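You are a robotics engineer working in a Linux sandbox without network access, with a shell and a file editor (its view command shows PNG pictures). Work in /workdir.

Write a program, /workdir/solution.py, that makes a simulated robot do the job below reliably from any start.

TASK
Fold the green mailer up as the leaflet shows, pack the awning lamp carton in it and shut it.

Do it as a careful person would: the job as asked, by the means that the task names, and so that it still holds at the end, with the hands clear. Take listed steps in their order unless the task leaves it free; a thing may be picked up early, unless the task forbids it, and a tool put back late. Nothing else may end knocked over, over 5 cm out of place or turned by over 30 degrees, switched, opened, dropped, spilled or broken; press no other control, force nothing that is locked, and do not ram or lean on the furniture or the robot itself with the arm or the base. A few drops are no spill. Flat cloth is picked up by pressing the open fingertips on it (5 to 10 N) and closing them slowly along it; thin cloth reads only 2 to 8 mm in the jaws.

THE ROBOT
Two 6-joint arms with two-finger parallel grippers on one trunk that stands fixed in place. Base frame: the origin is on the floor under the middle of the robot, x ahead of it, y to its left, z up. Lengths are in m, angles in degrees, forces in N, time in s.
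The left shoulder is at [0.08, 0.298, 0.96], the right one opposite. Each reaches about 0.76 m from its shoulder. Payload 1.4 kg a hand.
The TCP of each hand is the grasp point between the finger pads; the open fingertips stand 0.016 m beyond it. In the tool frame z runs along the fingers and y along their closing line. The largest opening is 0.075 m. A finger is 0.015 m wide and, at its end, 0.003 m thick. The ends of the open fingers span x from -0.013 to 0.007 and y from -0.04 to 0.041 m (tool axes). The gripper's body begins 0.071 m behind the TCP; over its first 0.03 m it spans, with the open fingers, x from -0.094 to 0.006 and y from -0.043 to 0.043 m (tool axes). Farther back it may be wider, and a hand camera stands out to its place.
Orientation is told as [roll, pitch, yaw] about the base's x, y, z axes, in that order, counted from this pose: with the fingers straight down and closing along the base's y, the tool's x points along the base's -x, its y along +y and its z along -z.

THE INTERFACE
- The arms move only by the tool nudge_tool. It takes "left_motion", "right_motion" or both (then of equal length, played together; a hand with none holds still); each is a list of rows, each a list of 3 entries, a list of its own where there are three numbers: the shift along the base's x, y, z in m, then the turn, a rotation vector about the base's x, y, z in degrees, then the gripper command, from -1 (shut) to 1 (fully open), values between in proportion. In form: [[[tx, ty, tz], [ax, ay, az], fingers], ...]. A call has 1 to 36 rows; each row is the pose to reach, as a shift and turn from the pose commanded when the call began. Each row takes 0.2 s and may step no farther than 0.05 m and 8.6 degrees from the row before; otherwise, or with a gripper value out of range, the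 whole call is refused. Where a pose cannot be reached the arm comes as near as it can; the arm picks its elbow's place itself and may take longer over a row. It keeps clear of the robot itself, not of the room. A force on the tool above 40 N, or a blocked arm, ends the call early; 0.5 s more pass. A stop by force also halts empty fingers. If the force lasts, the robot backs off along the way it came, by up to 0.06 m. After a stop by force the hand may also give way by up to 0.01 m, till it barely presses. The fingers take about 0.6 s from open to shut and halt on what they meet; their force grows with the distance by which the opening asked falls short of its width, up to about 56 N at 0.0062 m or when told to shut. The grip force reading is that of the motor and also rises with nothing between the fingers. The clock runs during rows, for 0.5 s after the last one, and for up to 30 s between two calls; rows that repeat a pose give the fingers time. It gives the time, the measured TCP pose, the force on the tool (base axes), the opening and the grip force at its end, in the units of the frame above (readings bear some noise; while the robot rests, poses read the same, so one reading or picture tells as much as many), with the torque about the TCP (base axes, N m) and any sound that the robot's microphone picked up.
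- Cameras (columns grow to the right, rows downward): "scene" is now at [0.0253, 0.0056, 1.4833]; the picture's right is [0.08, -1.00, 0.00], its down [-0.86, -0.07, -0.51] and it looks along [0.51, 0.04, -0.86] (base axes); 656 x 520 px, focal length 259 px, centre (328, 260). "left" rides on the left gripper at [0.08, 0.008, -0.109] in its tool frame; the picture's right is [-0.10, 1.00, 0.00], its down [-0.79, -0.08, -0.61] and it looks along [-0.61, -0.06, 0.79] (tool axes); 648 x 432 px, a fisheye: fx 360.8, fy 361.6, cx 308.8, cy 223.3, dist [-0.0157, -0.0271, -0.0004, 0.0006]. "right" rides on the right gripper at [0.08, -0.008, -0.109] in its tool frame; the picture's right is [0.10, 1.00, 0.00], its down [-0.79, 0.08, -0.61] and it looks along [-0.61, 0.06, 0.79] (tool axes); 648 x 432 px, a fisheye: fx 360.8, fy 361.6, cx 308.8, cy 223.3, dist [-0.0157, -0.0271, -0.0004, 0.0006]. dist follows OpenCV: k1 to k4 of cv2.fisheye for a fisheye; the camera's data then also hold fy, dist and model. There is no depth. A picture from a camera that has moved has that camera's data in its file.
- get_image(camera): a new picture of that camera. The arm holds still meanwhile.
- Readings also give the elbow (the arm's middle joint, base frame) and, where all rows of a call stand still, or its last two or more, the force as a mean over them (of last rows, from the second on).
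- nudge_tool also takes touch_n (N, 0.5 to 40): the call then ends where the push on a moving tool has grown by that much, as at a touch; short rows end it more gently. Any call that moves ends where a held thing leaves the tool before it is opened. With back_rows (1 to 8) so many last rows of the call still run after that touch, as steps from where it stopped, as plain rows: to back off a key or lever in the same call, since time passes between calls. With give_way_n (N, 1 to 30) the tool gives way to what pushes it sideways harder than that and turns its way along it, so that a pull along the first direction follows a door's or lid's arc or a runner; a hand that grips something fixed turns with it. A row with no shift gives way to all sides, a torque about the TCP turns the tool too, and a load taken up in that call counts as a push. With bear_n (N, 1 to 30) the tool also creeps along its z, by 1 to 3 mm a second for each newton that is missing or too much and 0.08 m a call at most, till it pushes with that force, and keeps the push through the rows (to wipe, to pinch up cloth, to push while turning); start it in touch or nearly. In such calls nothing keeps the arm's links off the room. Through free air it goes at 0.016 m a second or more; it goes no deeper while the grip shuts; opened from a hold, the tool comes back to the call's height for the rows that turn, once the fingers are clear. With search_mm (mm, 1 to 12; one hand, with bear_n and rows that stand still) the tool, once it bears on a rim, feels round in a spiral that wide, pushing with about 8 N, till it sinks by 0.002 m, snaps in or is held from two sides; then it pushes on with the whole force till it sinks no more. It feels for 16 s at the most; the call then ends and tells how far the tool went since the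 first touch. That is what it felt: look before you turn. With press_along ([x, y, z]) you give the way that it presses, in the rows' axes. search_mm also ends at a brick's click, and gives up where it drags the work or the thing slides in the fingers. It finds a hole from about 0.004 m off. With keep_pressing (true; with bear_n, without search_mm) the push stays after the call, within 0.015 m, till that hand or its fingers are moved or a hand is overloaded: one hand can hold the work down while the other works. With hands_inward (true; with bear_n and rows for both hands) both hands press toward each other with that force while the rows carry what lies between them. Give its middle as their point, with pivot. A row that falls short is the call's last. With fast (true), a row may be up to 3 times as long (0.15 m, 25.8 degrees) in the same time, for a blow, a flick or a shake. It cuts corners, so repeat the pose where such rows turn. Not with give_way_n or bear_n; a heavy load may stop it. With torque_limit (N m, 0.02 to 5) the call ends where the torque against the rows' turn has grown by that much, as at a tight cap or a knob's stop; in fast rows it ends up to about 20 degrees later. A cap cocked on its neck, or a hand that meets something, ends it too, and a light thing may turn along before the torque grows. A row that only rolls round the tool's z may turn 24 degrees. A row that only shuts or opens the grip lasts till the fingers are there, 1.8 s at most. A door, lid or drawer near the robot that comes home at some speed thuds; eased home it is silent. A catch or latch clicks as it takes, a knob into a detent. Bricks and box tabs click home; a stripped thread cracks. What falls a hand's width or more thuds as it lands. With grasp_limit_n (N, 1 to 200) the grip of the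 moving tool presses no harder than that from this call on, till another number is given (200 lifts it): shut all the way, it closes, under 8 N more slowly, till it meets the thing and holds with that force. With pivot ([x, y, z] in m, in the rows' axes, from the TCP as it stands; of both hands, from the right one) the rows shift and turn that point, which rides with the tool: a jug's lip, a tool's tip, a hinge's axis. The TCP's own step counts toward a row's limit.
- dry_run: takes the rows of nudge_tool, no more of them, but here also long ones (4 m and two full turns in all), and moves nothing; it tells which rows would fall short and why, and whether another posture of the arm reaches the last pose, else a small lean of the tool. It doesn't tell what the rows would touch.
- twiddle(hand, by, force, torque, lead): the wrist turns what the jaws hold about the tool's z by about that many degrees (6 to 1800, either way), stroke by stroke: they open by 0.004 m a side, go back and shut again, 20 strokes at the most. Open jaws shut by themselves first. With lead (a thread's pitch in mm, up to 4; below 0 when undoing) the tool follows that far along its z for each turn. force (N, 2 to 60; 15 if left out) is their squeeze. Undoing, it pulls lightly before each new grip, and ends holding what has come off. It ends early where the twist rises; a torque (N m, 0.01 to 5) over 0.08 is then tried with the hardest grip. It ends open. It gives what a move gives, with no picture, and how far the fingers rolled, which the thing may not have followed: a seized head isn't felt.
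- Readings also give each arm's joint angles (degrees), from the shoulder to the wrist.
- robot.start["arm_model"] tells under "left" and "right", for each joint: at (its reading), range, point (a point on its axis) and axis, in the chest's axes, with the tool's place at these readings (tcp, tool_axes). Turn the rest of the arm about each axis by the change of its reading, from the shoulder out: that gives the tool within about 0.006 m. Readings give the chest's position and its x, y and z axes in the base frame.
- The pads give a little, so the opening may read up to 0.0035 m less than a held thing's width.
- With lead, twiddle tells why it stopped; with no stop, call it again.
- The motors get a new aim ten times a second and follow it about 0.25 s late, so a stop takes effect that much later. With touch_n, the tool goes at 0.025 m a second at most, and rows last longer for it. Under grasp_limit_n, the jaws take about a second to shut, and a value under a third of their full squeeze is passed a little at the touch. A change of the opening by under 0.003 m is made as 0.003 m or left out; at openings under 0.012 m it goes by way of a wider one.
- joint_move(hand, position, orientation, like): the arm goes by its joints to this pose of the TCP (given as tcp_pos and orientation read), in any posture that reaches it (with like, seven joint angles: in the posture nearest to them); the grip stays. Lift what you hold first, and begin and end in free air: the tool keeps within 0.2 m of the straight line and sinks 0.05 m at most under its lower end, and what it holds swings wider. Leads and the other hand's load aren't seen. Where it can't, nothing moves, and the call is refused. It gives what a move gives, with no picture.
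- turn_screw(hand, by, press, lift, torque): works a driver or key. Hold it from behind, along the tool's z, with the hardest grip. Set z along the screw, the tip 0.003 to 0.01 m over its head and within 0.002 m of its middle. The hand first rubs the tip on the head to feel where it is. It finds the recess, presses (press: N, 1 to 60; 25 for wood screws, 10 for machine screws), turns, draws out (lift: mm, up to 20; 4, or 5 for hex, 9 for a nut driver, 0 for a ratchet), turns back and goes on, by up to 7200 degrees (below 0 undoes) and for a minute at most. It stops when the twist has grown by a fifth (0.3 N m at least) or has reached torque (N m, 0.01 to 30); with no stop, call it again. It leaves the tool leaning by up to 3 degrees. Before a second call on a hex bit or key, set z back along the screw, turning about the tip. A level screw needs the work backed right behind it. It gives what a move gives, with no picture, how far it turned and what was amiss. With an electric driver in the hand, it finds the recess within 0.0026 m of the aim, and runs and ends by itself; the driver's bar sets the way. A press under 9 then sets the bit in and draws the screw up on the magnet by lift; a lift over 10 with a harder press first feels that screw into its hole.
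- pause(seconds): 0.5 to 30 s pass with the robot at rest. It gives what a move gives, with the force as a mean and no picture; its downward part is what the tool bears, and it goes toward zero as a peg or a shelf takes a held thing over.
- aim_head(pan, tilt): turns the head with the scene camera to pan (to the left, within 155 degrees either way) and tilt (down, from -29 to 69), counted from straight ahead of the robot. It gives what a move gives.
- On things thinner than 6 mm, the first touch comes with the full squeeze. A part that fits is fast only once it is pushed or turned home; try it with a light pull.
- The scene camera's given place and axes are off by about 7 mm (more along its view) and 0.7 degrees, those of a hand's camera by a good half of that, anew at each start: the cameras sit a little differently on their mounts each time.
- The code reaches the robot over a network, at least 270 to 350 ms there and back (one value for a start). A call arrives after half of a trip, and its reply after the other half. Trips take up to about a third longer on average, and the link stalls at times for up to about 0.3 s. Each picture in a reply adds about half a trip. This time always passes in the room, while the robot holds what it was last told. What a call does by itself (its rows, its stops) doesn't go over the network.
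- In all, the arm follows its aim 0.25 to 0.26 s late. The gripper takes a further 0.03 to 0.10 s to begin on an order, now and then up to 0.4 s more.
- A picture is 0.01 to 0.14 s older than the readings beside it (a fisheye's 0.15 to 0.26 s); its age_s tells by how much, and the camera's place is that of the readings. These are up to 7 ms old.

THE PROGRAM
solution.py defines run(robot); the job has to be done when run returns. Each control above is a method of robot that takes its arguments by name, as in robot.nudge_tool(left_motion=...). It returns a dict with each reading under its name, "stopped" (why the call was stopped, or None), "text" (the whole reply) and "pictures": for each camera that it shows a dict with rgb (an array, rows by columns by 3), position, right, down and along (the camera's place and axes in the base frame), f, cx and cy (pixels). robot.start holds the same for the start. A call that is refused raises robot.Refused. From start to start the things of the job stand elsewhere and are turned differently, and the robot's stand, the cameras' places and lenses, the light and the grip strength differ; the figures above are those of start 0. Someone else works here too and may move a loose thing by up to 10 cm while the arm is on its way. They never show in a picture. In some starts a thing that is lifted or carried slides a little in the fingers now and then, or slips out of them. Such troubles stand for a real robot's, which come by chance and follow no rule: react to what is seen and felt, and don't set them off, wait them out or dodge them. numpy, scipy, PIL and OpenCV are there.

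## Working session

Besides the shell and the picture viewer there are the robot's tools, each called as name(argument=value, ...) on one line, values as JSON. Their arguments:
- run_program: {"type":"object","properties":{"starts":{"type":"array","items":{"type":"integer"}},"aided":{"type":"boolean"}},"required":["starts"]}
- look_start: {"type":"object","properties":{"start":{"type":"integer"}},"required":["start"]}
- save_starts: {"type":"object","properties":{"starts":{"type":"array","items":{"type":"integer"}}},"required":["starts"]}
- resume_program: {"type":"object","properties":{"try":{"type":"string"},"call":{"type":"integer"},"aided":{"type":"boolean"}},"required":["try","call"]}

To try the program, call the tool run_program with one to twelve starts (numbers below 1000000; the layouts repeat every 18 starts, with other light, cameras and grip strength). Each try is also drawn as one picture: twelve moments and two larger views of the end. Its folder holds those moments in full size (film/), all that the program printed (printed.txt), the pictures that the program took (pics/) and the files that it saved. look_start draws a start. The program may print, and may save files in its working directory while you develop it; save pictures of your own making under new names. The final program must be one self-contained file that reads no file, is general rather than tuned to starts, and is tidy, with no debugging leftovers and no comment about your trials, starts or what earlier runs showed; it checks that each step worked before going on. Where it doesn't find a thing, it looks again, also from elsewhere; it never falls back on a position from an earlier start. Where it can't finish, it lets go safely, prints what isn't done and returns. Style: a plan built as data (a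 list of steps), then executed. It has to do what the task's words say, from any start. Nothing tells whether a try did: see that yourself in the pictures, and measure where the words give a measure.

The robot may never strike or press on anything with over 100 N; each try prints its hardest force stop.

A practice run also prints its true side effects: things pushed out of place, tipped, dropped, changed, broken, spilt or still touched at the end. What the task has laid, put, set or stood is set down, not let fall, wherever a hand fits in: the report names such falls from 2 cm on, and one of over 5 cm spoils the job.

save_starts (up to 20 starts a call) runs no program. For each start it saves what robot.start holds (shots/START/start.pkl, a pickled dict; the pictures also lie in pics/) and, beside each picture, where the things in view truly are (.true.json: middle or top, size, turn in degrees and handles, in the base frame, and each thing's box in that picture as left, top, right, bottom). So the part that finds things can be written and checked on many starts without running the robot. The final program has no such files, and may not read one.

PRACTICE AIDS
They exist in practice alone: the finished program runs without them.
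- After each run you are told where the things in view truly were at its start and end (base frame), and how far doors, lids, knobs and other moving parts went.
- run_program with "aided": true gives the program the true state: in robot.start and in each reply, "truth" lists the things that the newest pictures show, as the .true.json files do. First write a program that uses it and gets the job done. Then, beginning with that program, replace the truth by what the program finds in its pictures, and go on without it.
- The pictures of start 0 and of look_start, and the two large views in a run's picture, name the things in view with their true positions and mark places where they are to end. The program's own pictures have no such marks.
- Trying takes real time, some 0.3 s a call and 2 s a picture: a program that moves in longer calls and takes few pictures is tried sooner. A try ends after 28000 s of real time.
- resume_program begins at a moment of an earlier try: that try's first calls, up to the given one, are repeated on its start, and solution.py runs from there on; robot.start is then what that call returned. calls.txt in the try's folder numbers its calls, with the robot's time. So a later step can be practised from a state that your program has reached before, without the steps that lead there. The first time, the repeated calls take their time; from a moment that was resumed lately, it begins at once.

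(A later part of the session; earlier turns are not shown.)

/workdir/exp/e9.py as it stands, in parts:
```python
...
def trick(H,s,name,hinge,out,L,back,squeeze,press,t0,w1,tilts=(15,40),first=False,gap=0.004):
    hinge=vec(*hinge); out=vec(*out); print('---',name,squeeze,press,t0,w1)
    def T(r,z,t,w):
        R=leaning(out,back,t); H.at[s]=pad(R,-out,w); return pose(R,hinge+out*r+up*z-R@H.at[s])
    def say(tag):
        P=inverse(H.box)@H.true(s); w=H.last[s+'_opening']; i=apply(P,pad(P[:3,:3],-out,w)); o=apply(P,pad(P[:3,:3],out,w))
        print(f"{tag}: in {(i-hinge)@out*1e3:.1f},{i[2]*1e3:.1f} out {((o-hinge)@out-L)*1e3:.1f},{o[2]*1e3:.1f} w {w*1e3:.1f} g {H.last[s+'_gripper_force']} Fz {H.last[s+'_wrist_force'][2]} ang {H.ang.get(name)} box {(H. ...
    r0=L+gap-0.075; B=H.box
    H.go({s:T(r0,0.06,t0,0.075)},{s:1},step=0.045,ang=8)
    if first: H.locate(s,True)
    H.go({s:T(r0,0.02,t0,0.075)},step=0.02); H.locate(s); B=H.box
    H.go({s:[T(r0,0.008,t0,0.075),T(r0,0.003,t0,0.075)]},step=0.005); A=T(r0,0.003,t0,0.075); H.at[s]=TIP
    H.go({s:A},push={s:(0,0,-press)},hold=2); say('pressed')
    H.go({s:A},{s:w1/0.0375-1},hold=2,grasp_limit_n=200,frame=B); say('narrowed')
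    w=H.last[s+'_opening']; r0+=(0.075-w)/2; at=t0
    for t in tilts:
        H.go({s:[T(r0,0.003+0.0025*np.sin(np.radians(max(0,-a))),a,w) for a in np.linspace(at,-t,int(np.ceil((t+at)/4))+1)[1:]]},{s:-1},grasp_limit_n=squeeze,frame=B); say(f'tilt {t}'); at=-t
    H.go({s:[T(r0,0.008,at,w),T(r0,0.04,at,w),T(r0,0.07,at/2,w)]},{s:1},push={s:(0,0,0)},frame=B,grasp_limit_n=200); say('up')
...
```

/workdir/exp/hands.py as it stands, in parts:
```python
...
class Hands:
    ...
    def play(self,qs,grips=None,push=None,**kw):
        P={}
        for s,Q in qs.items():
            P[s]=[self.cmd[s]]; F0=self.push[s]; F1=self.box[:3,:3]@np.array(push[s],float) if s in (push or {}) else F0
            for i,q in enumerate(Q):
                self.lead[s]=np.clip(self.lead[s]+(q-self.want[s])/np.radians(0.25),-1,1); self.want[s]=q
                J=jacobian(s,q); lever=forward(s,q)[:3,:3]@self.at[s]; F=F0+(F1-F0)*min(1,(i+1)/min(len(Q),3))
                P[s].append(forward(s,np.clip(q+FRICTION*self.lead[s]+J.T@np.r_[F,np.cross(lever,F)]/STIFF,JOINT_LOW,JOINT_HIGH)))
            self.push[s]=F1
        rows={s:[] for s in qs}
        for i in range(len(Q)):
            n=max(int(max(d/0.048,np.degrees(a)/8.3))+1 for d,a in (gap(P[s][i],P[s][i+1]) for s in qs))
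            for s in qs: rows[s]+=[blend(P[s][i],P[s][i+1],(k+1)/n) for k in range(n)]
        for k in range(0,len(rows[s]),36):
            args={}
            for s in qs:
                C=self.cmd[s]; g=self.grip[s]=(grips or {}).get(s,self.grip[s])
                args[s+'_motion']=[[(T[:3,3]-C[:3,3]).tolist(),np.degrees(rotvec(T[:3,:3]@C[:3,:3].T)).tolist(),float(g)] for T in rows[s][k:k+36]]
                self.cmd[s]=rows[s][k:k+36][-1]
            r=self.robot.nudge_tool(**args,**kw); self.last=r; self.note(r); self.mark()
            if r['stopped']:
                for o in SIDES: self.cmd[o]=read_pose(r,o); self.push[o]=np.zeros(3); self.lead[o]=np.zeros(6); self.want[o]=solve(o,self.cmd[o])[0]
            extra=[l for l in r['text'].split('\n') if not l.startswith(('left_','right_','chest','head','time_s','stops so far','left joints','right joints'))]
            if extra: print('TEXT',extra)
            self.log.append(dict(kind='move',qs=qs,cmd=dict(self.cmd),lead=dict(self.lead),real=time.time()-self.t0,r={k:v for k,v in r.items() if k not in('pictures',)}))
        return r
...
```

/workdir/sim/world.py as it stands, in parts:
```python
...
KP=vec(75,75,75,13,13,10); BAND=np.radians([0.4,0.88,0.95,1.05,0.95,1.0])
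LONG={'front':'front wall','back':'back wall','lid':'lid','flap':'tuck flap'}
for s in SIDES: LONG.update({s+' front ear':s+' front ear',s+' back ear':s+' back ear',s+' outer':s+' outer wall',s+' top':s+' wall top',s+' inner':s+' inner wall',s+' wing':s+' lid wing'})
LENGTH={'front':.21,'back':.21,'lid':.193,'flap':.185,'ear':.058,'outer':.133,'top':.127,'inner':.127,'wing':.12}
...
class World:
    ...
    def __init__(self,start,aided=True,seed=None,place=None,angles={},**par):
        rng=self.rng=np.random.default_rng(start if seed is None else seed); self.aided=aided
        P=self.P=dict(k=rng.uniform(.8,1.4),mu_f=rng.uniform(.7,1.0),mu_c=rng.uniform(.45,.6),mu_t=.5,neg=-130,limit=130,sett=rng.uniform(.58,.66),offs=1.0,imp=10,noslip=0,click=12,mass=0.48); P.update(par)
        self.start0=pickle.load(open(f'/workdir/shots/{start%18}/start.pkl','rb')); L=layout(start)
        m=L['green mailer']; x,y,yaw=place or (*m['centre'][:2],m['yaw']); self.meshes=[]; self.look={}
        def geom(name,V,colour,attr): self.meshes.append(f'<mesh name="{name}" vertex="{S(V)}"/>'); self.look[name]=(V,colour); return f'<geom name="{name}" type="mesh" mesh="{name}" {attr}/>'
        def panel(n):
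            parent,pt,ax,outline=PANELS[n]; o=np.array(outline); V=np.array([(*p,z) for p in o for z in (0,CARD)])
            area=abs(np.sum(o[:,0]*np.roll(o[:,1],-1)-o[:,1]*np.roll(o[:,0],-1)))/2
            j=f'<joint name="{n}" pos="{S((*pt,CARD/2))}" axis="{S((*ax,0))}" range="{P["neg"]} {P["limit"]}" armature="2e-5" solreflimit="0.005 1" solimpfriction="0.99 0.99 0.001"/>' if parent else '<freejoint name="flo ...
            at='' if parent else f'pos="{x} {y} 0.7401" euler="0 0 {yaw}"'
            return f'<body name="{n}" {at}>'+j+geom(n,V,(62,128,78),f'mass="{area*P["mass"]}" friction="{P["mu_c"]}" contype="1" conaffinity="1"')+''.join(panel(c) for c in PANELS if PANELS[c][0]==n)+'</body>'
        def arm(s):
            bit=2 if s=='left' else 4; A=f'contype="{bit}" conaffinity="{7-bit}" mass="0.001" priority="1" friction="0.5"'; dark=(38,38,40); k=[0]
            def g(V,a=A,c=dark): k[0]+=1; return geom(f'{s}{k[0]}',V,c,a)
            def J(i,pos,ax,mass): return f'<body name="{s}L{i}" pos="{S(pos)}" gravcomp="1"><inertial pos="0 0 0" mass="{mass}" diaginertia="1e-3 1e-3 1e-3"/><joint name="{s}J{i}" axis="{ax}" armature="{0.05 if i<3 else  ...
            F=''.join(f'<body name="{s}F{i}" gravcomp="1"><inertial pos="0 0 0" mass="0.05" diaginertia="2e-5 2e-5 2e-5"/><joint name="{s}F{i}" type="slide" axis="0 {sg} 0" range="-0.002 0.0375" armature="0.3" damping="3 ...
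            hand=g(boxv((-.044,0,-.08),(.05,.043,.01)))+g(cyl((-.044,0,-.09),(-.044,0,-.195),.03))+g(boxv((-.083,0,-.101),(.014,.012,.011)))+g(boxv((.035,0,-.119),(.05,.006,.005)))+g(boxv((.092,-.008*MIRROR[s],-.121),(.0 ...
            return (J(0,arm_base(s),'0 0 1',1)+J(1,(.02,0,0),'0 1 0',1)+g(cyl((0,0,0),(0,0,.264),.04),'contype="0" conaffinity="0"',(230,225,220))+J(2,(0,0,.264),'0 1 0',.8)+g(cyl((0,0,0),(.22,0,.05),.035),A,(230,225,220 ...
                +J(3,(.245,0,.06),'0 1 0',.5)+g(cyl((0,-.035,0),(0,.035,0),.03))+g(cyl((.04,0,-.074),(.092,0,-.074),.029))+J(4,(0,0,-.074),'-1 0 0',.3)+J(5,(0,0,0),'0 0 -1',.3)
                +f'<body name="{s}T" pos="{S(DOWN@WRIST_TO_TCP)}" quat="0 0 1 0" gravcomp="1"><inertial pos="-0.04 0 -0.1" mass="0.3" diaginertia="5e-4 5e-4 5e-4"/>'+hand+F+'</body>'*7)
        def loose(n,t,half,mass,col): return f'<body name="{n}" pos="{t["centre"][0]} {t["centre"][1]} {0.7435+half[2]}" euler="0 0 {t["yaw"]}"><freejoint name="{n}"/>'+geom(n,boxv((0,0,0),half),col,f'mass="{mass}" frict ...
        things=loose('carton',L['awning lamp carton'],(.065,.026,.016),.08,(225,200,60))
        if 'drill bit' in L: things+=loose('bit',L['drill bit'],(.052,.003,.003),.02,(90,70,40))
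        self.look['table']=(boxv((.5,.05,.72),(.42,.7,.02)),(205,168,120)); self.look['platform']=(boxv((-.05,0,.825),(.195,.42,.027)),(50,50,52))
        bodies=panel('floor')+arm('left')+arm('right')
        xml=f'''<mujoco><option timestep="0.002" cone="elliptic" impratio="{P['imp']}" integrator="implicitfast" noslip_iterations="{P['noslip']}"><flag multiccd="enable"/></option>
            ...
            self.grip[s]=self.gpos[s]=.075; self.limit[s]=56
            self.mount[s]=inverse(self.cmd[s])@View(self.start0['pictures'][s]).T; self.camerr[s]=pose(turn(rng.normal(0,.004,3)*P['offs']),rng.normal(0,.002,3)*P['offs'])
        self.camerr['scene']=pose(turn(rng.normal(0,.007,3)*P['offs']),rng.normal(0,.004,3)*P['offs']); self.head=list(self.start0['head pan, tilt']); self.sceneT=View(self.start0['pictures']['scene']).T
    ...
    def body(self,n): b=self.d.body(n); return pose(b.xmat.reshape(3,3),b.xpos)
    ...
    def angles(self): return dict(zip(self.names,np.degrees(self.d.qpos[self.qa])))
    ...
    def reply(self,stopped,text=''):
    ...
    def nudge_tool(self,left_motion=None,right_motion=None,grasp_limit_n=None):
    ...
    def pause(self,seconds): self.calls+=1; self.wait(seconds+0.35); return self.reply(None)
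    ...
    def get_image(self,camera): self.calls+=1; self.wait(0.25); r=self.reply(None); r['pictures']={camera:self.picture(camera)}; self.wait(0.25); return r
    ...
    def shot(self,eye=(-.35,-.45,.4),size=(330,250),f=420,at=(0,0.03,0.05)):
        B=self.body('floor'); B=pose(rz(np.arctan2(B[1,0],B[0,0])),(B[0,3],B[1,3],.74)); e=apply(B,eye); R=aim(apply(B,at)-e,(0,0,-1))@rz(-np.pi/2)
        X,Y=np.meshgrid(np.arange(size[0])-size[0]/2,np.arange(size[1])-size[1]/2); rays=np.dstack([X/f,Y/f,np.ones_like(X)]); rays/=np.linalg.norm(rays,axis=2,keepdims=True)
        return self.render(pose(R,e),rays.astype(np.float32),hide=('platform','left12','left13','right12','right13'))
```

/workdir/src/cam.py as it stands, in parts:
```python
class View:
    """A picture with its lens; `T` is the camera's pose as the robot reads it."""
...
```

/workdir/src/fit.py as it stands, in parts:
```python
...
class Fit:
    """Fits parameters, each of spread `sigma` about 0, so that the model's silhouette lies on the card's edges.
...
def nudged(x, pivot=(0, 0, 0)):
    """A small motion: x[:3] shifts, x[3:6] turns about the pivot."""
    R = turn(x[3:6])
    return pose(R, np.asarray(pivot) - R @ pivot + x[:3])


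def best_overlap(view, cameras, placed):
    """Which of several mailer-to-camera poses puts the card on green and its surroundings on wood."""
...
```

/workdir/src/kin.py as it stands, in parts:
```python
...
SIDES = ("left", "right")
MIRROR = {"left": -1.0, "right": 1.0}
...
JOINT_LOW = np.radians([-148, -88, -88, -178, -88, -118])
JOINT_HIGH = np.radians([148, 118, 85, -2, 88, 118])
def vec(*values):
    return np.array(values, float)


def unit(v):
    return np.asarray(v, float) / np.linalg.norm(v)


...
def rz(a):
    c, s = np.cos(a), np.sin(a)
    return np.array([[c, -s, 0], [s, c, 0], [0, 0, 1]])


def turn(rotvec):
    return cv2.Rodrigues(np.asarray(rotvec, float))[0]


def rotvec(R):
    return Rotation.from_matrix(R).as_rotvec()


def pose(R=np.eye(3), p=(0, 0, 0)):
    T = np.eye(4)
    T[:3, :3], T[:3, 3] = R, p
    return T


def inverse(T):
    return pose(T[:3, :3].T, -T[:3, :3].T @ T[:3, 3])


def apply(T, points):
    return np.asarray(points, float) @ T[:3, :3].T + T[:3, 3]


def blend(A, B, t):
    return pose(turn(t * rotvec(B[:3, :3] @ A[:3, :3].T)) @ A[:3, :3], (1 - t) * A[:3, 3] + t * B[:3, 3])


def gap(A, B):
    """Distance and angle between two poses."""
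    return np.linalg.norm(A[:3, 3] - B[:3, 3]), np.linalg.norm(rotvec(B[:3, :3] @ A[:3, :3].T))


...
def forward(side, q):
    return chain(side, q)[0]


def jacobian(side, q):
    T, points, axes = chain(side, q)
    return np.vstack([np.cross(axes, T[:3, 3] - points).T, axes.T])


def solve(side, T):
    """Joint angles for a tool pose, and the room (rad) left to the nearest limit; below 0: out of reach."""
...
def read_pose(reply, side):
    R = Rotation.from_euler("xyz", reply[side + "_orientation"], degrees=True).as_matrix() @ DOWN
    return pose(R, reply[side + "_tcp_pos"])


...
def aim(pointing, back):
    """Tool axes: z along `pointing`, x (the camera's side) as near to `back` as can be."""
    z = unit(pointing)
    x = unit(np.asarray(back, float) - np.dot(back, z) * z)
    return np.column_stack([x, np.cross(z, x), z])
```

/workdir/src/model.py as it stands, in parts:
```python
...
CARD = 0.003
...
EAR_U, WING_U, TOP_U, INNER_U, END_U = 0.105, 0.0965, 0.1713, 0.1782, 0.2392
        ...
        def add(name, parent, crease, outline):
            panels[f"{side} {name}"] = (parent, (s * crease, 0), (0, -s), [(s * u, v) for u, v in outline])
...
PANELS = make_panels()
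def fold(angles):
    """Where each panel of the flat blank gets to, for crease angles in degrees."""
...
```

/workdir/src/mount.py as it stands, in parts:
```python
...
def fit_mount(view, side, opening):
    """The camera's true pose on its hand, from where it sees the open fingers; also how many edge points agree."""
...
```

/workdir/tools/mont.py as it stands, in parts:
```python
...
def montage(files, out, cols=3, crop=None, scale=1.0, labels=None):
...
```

View /workdir/out/lay.png

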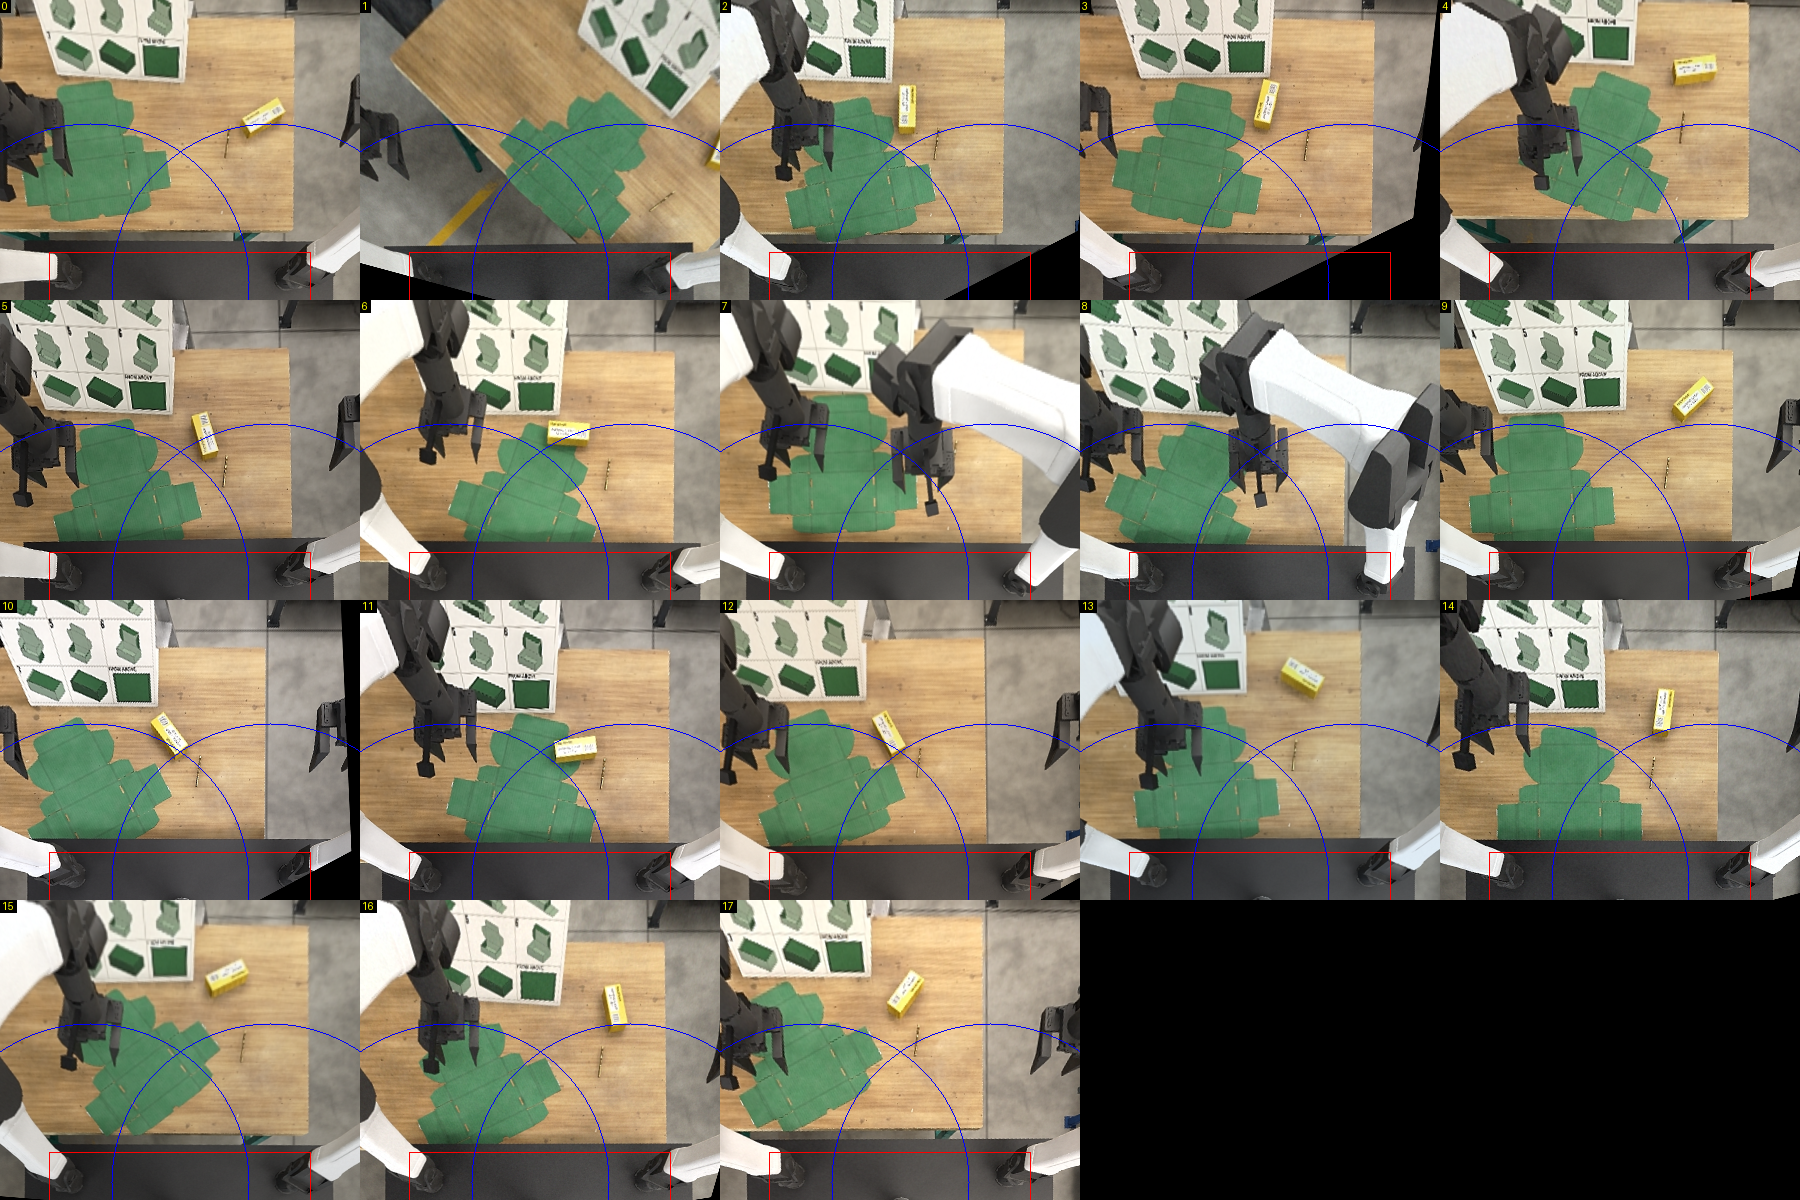

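```bash
cd /workdir
cat > src/motion.py <<'E'


UP, RIGHT, AWAY = vec(0, 0, 1), vec(1, 0, 0), vec(0, 1, 0)
OPEN, TIP = 0.075, 0.0155
JOINT_FRICTION = np.radians([0.4, 0.88, 0.95, 1.05, 0.95, 1.0])
JOINT_STIFFNESS = vec(75, 75, 75, 13, 13, 10)


class Way:
    """A point on a hand's way: the tool's pose, the opening, and the force and moment with which the fingertips push."""

    def __init__(self, T, opening, push=(0, 0, 0), twist=(0, 0, 0)):
        self.T, self.opening, self.push, self.twist = T, opening, vec(*push), vec(*twist)

    def carried(self, M):
        return Way(M @ self.T, self.opening, M[:3, :3] @ self.push, M[:3, :3] @ self.twist)

    def but(self, shift=(0, 0, 0), **changes):
        return Way(**{**vars(self), "T": pose(p=shift) @ self.T, **changes})

    def toward(self, other, t):
        return Way(blend(self.T, other.T, t), other.opening if other.opening == 0 else
                   (1 - t) * self.opening + t * other.opening,
                   (1 - t) * self.push + t * other.push, (1 - t) * self.twist + t * other.twist)


def way(tip, R, opening, finger=None, push=(0, 0, 0), twist=(0, 0, 0)):
    """The fingertips' middle at `tip`, or the inner edge of the end of the finger that lies toward `finger`."""
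    across = 0 if finger is None else np.sign(R[:, 1] @ finger) * opening / 2
    return Way(pose(R, tip - R @ vec(0, across, TIP)), opening, push, twist)


def leaning(toward, degrees, camera):
    """Tool axes with the wrist leaning from the vertical toward a level direction."""
    a = np.radians(degrees)
    return aim(-np.sin(a) * unit(toward) - np.cos(a) * UP, camera)


def about(point, axis, degrees):
    R = turn(unit(axis) * np.radians(degrees))
    return pose(R, point - R @ point)


class Arm:
    """One arm: what it was told, what it reads, and how its true joint angles differ from those."""

    def __init__(self, side, reply):
        self.side, self.out = side, MIRROR[side] * RIGHT
        self.offset = np.zeros(6)
        self.note(reply)
        self.asked = self.opening
        self.restart(reply)

    def note(self, reply):
        self.joints = solve(self.side, read_pose(reply, self.side))[0]
        self.opening, self.squeeze = reply[self.side + "_opening"], reply[self.side + "_gripper_force"]

    def restart(self, reply):
        self.command, self.want = read_pose(reply, self.side), self.joints
        self.lead, self.push, self.twist = np.zeros(6), np.zeros(3), np.zeros(3)

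    def measured(self):
        return forward(self.side, self.joints + self.offset)

    def wanted(self):
        return Way(forward(self.side, self.want + self.offset), self.asked, self.push, self.twist)

    def command_for(self, goal):
        """The pose to command so that the soft joints, against their friction, bring the tool to the goal."""
        q = np.clip(solve(self.side, goal.T)[0] - self.offset, JOINT_LOW, JOINT_HIGH)
        self.lead = np.clip(self.lead + (q - self.want) / np.radians(0.25), -1, 1)
        self.want, self.asked, self.push, self.twist = q, goal.opening, goal.push, goal.twist
        wrench = np.r_[goal.push, goal.twist + np.cross(TIP * goal.T[:3, 2], goal.push)]
        q = q + JOINT_FRICTION * self.lead + jacobian(self.side, q).T @ wrench / JOINT_STIFFNESS
        return forward(self.side, np.clip(q, JOINT_LOW, JOINT_HIGH))


class Rig:
    """The robot's two arms."""

    def __init__(self, robot):
        self.robot, self.reply = robot, robot.start
        self.arms = {side: Arm(side, robot.start) for side in SIDES}

    def note(self, reply):
        self.reply = reply
        for arm in self.arms.values():
            arm.note(reply)
            if reply["stopped"]:
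                arm.restart(reply)

    def move(self, ways, step=0.04, degrees=7.5, grip=None):
        """Takes each arm through its list of ways, given in the base frame; tells whether it got through unstopped."""
        count = max(map(len, ways.values()))
        ways = {arm: [arm.wanted()] + path + path[-1:] * (count - len(path)) for arm, path in ways.items()}
        rows = {arm: [] for arm in ways}
        last = {arm: arm.command for arm in ways}

        def parts(pairs, length, angle):
            return max(int(max(d / length, np.degrees(a) / angle)) + 1 for d, a in (gap(A, B) for A, B in pairs))

        for k in range(count):
            n = parts([(path[k].T, path[k + 1].T) for path in ways.values()], step, degrees)
            for i in range(n):
                goals = {arm: arm.command_for(path[k].toward(path[k + 1], (i + 1) / n)) for arm, path in ways.items()}
                m = parts([(last[arm], goals[arm]) for arm in ways], 0.049, 8.4)
                for arm in ways:
                    rows[arm] += [(blend(last[arm], goals[arm], (j + 1) / m), arm.asked) for j in range(m)]
                last = goals
        for k in range(0, max(map(len, rows.values())), 36):
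            motions = {"grasp_limit_n": grip} if grip else {}
            for arm in ways:
                C, arm.command = arm.command, rows[arm][k:k + 36][-1][0]
                motions[arm.side + "_motion"] = [
                    [(T[:3, 3] - C[:3, 3]).tolist(), np.degrees(rotvec(T[:3, :3] @ C[:3, :3].T)).tolist(),
                     float(np.clip(2 * opening / OPEN - 1, -1, 1))] for T, opening in rows[arm][k:k + 36]]
            self.note(self.robot.nudge_tool(**motions))
            if self.reply["stopped"]:
                return False
        return True
E
cat > exp/job.py <<'E'
import pickle
np.set_printoptions(precision=4, suppress=True, linewidth=170)
_out=open('log.txt','w')
def print(*a): _out.write(' '.join(map(str,a))+'\n'); _out.flush()
SIM=globals().get('SIM')
GRID=[vec(0,0,0,a,b,c)*np.pi/180 for a in sorted(np.arange(-7.5,7.6,1.5),key=abs) for b in sorted(np.arange(-7.5,7.6,1.5),key=abs) for c in (0,-4,4)]
SHORT={'front wall':'front','back wall':'back','lid':'lid','tuck flap':'flap'}
for _s in SIDES:
    SHORT.update({_s+' front ear':_s+' front ear',_s+' back ear':_s+' back ear',_s+' outer wall':_s+' outer',_s+' wall top':_s+' top',_s+' inner wall':_s+' inner',_s+' lid wing':_s+' wing'})
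ABBR={n:''.join(w[0] for w in n.split()).upper() if ' ' in n else n for n in PANELS}
class Job(Rig):
    def __init__(self,robot):
        super().__init__(robot); self.angles={}; self.calls=0; self.log=[]; self.states={}; self.seen=set(); self.t0=time.time(); self.memo={}
        self.truth(robot.start); self.box=self.true_box; self.angle=dict(self.angles)
        if not (SIM and SIM.P.get('blind')) and 'STATE' not in globals():
            for s,a in self.arms.items(): a.mount=fit_mount(View(robot.start['pictures'][s]),s,0.075)[0]
        if 'STATE' in globals():
            st=pickle.loads(STATE)
            for s in SIDES: self.arms[s].__dict__.update(st.pop(s))
            self.__dict__.update(st)
    def truth(self,r):
        for t in r.get('truth') or []:
            n=t['name'][13:]
            if t['name']=='green mailer': self.true_box=pose(rz(np.radians(t['yaw'])),[t['centre'][0],t['centre'][1],0.74]); self.tilt=(t['tilt'],round(t['centre'][2]*1e3-741.5))
            elif n in SHORT: self.angles[SHORT[n]]=t['now']
            elif 'carton' in t['name']: self.carton=t
    def state(self): return pickle.dumps({**{s:vars(self.arms[s]) for s in SIDES},**{k:getattr(self,k) for k in ('calls','seen','box','angle','angles','true_box','memo')}})
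    def note(self,r):
        super().note(r); self.truth(r); self.calls+=1; self.states[self.calls]=self.state()
        extra=[l for l in r['text'].split('\n') if l.strip() and not l.startswith(('left_','right_','chest','head','time_s','stops so far','left joints','right joints'))]
        if extra and not r.get('pictures'): print('   TEXT',self.calls,' '.join(extra)[:230])
        self.log.append(dict(call=self.calls,want={s:a.want for s,a in self.arms.items()},offset={s:a.offset for s,a in self.arms.items()},r=r,box=self.true_box,angles=dict(self.angles)))
    def go(self,arm,*ways,**kw):
        for w in ways:
            q,room=solve(arm.side,self.box@w.T)
            if room<0 and not SIM: print('   NO ROOM',arm.side,np.degrees(q).round()); break
        return self.move({arm:[w.carried(self.box) for w in ways]},**kw)
    def now(self,arm): return arm.wanted().carried(inverse(self.box))
    def tips(self,arm):
        T=inverse(self.true_box)@(SIM.body(arm.side+'T') if SIM else arm.measured())
        return apply(T,vec(0,0,TIP))
    def show(self,tag,**kw):
        B=self.true_box
        print(f"[{self.calls}] {tag} t={self.reply['time_s']:.0f} box {B[0,3]*1e3:.0f},{B[1,3]*1e3:.0f},{np.degrees(np.arctan2(B[1,0],B[0,0])):.0f}"+(f' tilt{self.tilt}' if self.tilt[0] or abs(self.tilt[1])>1 else ''),
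              ' '.join(f"{s[0]}{(self.tips(a)*1e3).round().astype(int).tolist()}w{a.opening*1e3:.0f}".replace(' ','') for s,a in self.arms.items() if self.tips(a)[2]<0.2),
              ' '.join(f'{ABBR[k]}={v:.0f}' for k,v in self.angles.items() if abs(v)>2.5))
        if SIM and SIM.P.get('film'): SIM.film.append((tag,SIM.shot(**{**SIM.P.get('view',{}),**kw})))
    def look(self,arm):
        s=arm.side
        if SIM and SIM.P.get('blind'):
            self.note(self.robot.pause(seconds=0.2)); self.box=self.true_box; self.angle=dict(self.angles); e=SIM.P.get('err',0)
            arm.offset=solve(s,pose(p=SIM.rng.normal(0,e,3))@SIM.body(s+'T'))[0]-arm.joints; return
        r=self.robot.get_image(camera=s); self.note(r); V=View(r['pictures'][s]); self.box=self.true_box; self.angle=dict(self.angles)
        first=s not in self.seen; self.seen.add(s); q=arm.joints; M=arm.mount; dq0=arm.offset; C0=inverse(arm.measured()@M)@self.box; x0=np.zeros(6)
        if first:
            k=best_overlap(V,[nudged(x)@C0 for x in GRID],fold(self.angle))
            F=Fit([(V,lambda x:nudged(x)@C0)],lambda x:self.angle,[0.015]*3+[0.07]*3,GRID[k],reaches=(24,16,10,6))
            x0=solve(s,self.box@inverse(nudged(F.x)@C0)@inverse(M))[0]-q-dq0
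        F=Fit([(V,lambda x:inverse(forward(s,q+dq0+x)@M)@self.box)],lambda x:self.angle,np.radians([1,1,1,2,2,2])*(3 if first else 0.6),x0,reaches=(20,12,6,3))
        before=arm.measured()
        if F.count>30: arm.offset=dq0+F.x
        print('   look',s,F.count,round(F.rms,2),np.degrees(arm.offset).round(1),'moved',(self.box[:3,:3].T@(arm.measured()-before)[:3,3]*1000).round(1))
        self.states[self.calls]=self.state()
    def refresh(self): self.box=self.true_box; self.angle=dict(self.angles)
def run(robot):
    job=Job(robot)
    try: main(job)
    except Exception:
        import traceback; print(traceback.format_exc())
    if not SIM: pickle.dump(dict(log=job.log,states=job.states),open('log.pkl','wb')); print('real',round(time.time()-job.t0))
    return job
E
cat > tools/bx.sh <<'E'
#!/bin/bash
# usage: bx.sh out.py files...
o=$1; shift; cd /workdir; cat src/kin.py src/cam.py src/model.py src/body.py src/fit.py src/mount.py src/motion.py exp/job.py "$@" > $o
E
sed -i '/fit_mount.debug/d' src/mount.py
cat > exp/steps.py <<'E'


def crease(name, angles={}):
    """A panel's crease in the mailer's frame: a point on it, and its direction."""
    parent, point, axis, _ = PANELS[name]
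    M = fold(angles)[parent]
    return apply(M, vec(*point, CARD / 2)), M[:3, :3] @ vec(*axis, 0)


def travel(job, arm, goal, height=0.12):
    """Up, across and down to a way."""
    here = job.now(arm).but(push=(0, 0, 0), twist=(0, 0, 0))
    lift = lambda w: w.but(shift=UP * max(0, height - w.T[2, 3]))
    job.go(arm, lift(here), lift(goal), goal, step=0.047, degrees=8.2)


def pry(job, arm, name, root, out, length, camera):
    """Starts a flat panel: one finger holds its root down, the other lifts its end by friction."""
    def at(r, z, lean, opening, push=(0, 0, 0)):
        return way(root + r * out + z * UP, leaning(out, lean, camera), opening, -out, push)

    start = length + 0.004 - OPEN
    travel(job, arm, at(start, 0.05, 2, OPEN))
    job.look(arm)
    job.go(arm, at(start, 0.02, 2, OPEN), step=0.02)
    job.look(arm)
    down = at(start, 0.003, 2, OPEN, -14 * UP)
    job.go(arm, at(start, 0.008, 2, OPEN), at(start, 0.003, 2, OPEN), at(start, 0.003, 2, OPEN, -5 * UP), at(start, 0.003, 2, OPEN, -10 * UP), down, down, step=0.005)
    job.go(arm, *[down.but(opening=length - 0.002)] * 3, grip=200)
    width = arm.opening
    start += (OPEN - width) / 2
    job.show('narrowed')
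    tilted = [at(start, 0.003 + 0.0025 * np.sin(np.radians(a)), -a, width, -14 * UP).but(opening=0) for a in np.linspace(0, 40, 11)]
    job.go(arm, *tilted, grip=6)
    job.show('tilted')
    job.go(arm, at(start, 0.008, -40, width).but(opening=OPEN), at(start, 0.04, -40, width).but(opening=OPEN), at(start, 0.07, -10, OPEN), grip=200)
    job.show('pried ' + name)


def take_edge(job, arm, name, root, out, length, camera, lean, gape=0.03):
    """Pinches a pried panel by its end; gives the way with which the hand holds it and the panel's angle then."""
    job.refresh()
    R = leaning(out, lean, camera)
    a = np.radians(job.angle[name])

    def edge(a): return root + length * (np.cos(a) * out + np.sin(a) * UP)

    depth = min(0.028, (edge(a)[2] - 0.003) / -R[2, 2])
    under = way(edge(a) + depth * R[:, 2], R, gape, out)
    job.go(arm, under.but(shift=0.03 * out + 0.04 * UP), under.but(shift=0.022 * out + 0.015 * UP))
    job.look(arm)
    job.go(arm, under.but(shift=0.018 * out + 0.004 * UP), under.but(shift=0.012 * out), under.but(shift=-0.002 * out), step=0.005)
    job.show('under')
    end = np.radians(90 - lean)
    path = []
    for t in np.linspace(0, 1, 9)[1:]:
        b = a + (end - a) * t
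        gap_now = min(gape - 0.025 * 0.2 * 8 * t * 1.0, gape)
        width = max(CARD + depth * np.tan(end - b), gap_now)
        path.append(way(edge(b) + depth * R[:, 2], R, width, out).but(opening=0))
    job.go(arm, *path, grip=6)
    job.show('caught')
    job.go(arm, path[-1], path[-1], grip=200)
    job.show('pinched')
    return path[-1], 90 - lean


def swung(held, point, axis, angles, twist=0.0, push=(0, 0, 0)):
    return [held.carried(about(point, axis, a)).but(twist=unit(axis) * twist, push=push) for a in angles]


def steps(a, b, size):
    return np.linspace(a, b, int(np.ceil(abs(b - a) / size)) + 1)[1:]
E
cat > exp/m1.py <<'E'
def main(job):
    L=job.arms['left']; s='left'; o=L.out; name=s+' back ear'
    root=o*EAR_U+0.093*AWAY
    pry(job,L,name,root,o,0.0624,-AWAY)
    held,a=take_edge(job,L,name,root,o,0.0624,-AWAY,SIM.P.get('lean',50))
    p,ax=crease(name)
    job.go(L,*swung(held,p,ax,steps(0,132-a,7),0.06,-2*UP)); job.show('ear over')
    job.go(L,*swung(held,p,ax,steps(132-a,80-a,7),0,-2*UP)); job.show('ear back')
    held=job.now(L); p,ax=crease('back')
    job.go(L,*swung(held,p,ax,steps(0,50,7),0.15,-3*UP)); job.show('wall')
E
cat > sim/run.py <<'E'
"""usage: run.py prog.py start [k=v ...]"""
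import sys,time,os
sys.path[:0]=['/workdir/sim','/workdir/tools']
from world import *
from mont import montage
def trial(prog,start,out=None,extra={},**par):
    W=World(start,**par); out=out or f'/tmp/sim{start}'; os.makedirs(out,exist_ok=True); src=open(prog).read(); os.chdir(out)
    G={'SIM':W,**extra}; exec(compile(src,prog,'exec'),G); W.job=G['run'](W); return W,G
if __name__=='__main__':
    par={k:eval(v) for k,v in (a.split('=',1) for a in sys.argv[3:])}; t=time.time(); par.setdefault('film',1); par.setdefault('blind',1); keep=par.pop('keep',20)
    W,G=trial(os.path.abspath(sys.argv[1]),int(sys.argv[2]),**par)
    print(open('log.txt').read()); print('sim',round(W.d.time),'real',round(time.time()-t),{k:round(v,2) for k,v in W.P.items() if k in('k','mu_f','mu_c','sett')})
    if W.film: montage([f for _,f in W.film][-keep:],'/workdir/out/film.png',cols=4,labels=[l for l,_ in W.film][-keep:])
E
tools/bx.sh /tmp/p.py exp/steps.py exp/m1.py && python3 sim/run.py /tmp/p.py 2
```

```text
[6] narrowed t=9 box 342,137,-78 l[-137,93,2]w60 r[595,-109,191]w75 
[7] tilted t=12 box 342,137,-78 l[-130,93,24]w58 r[594,-110,191]w75 LBE=40
[8] pried left back ear t=14 box 342,133,-78 l[-146,94,77]w75 r[591,-108,191]w75 LBE=14
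[11] under t=20 box 342,133,-78 l[-139,93,14]w30 r[591,-108,191]w75 LBE=15
[12] caught t=22 box 344,131,-78 tilt(1, 3) l[-137,91,33]w3 r[587,-113,191]w75 LBE=37
[13] pinched t=24 box 351,118,-75 l[-144,92,34]w1 r[567,-143,191]w75 LBE=38
[14] ear over t=28 box 349,127,-77 l[-73,93,40]w2 r[581,-124,191]w75 LBE=130
[15] ear back t=30 box 348,140,-78 l[-113,93,50]w1 r[596,-112,191]w75 LBE=81
[16] wall t=33 box 338,141,-80 l[-110,60,56]w2 r[603,-82,191]w75 back=37 lid=-4 LBE=84

sim 33 real 5 {'k': 0.96, 'mu_f': 0.79, 'mu_c': 0.57, 'sett': 0.59}
```

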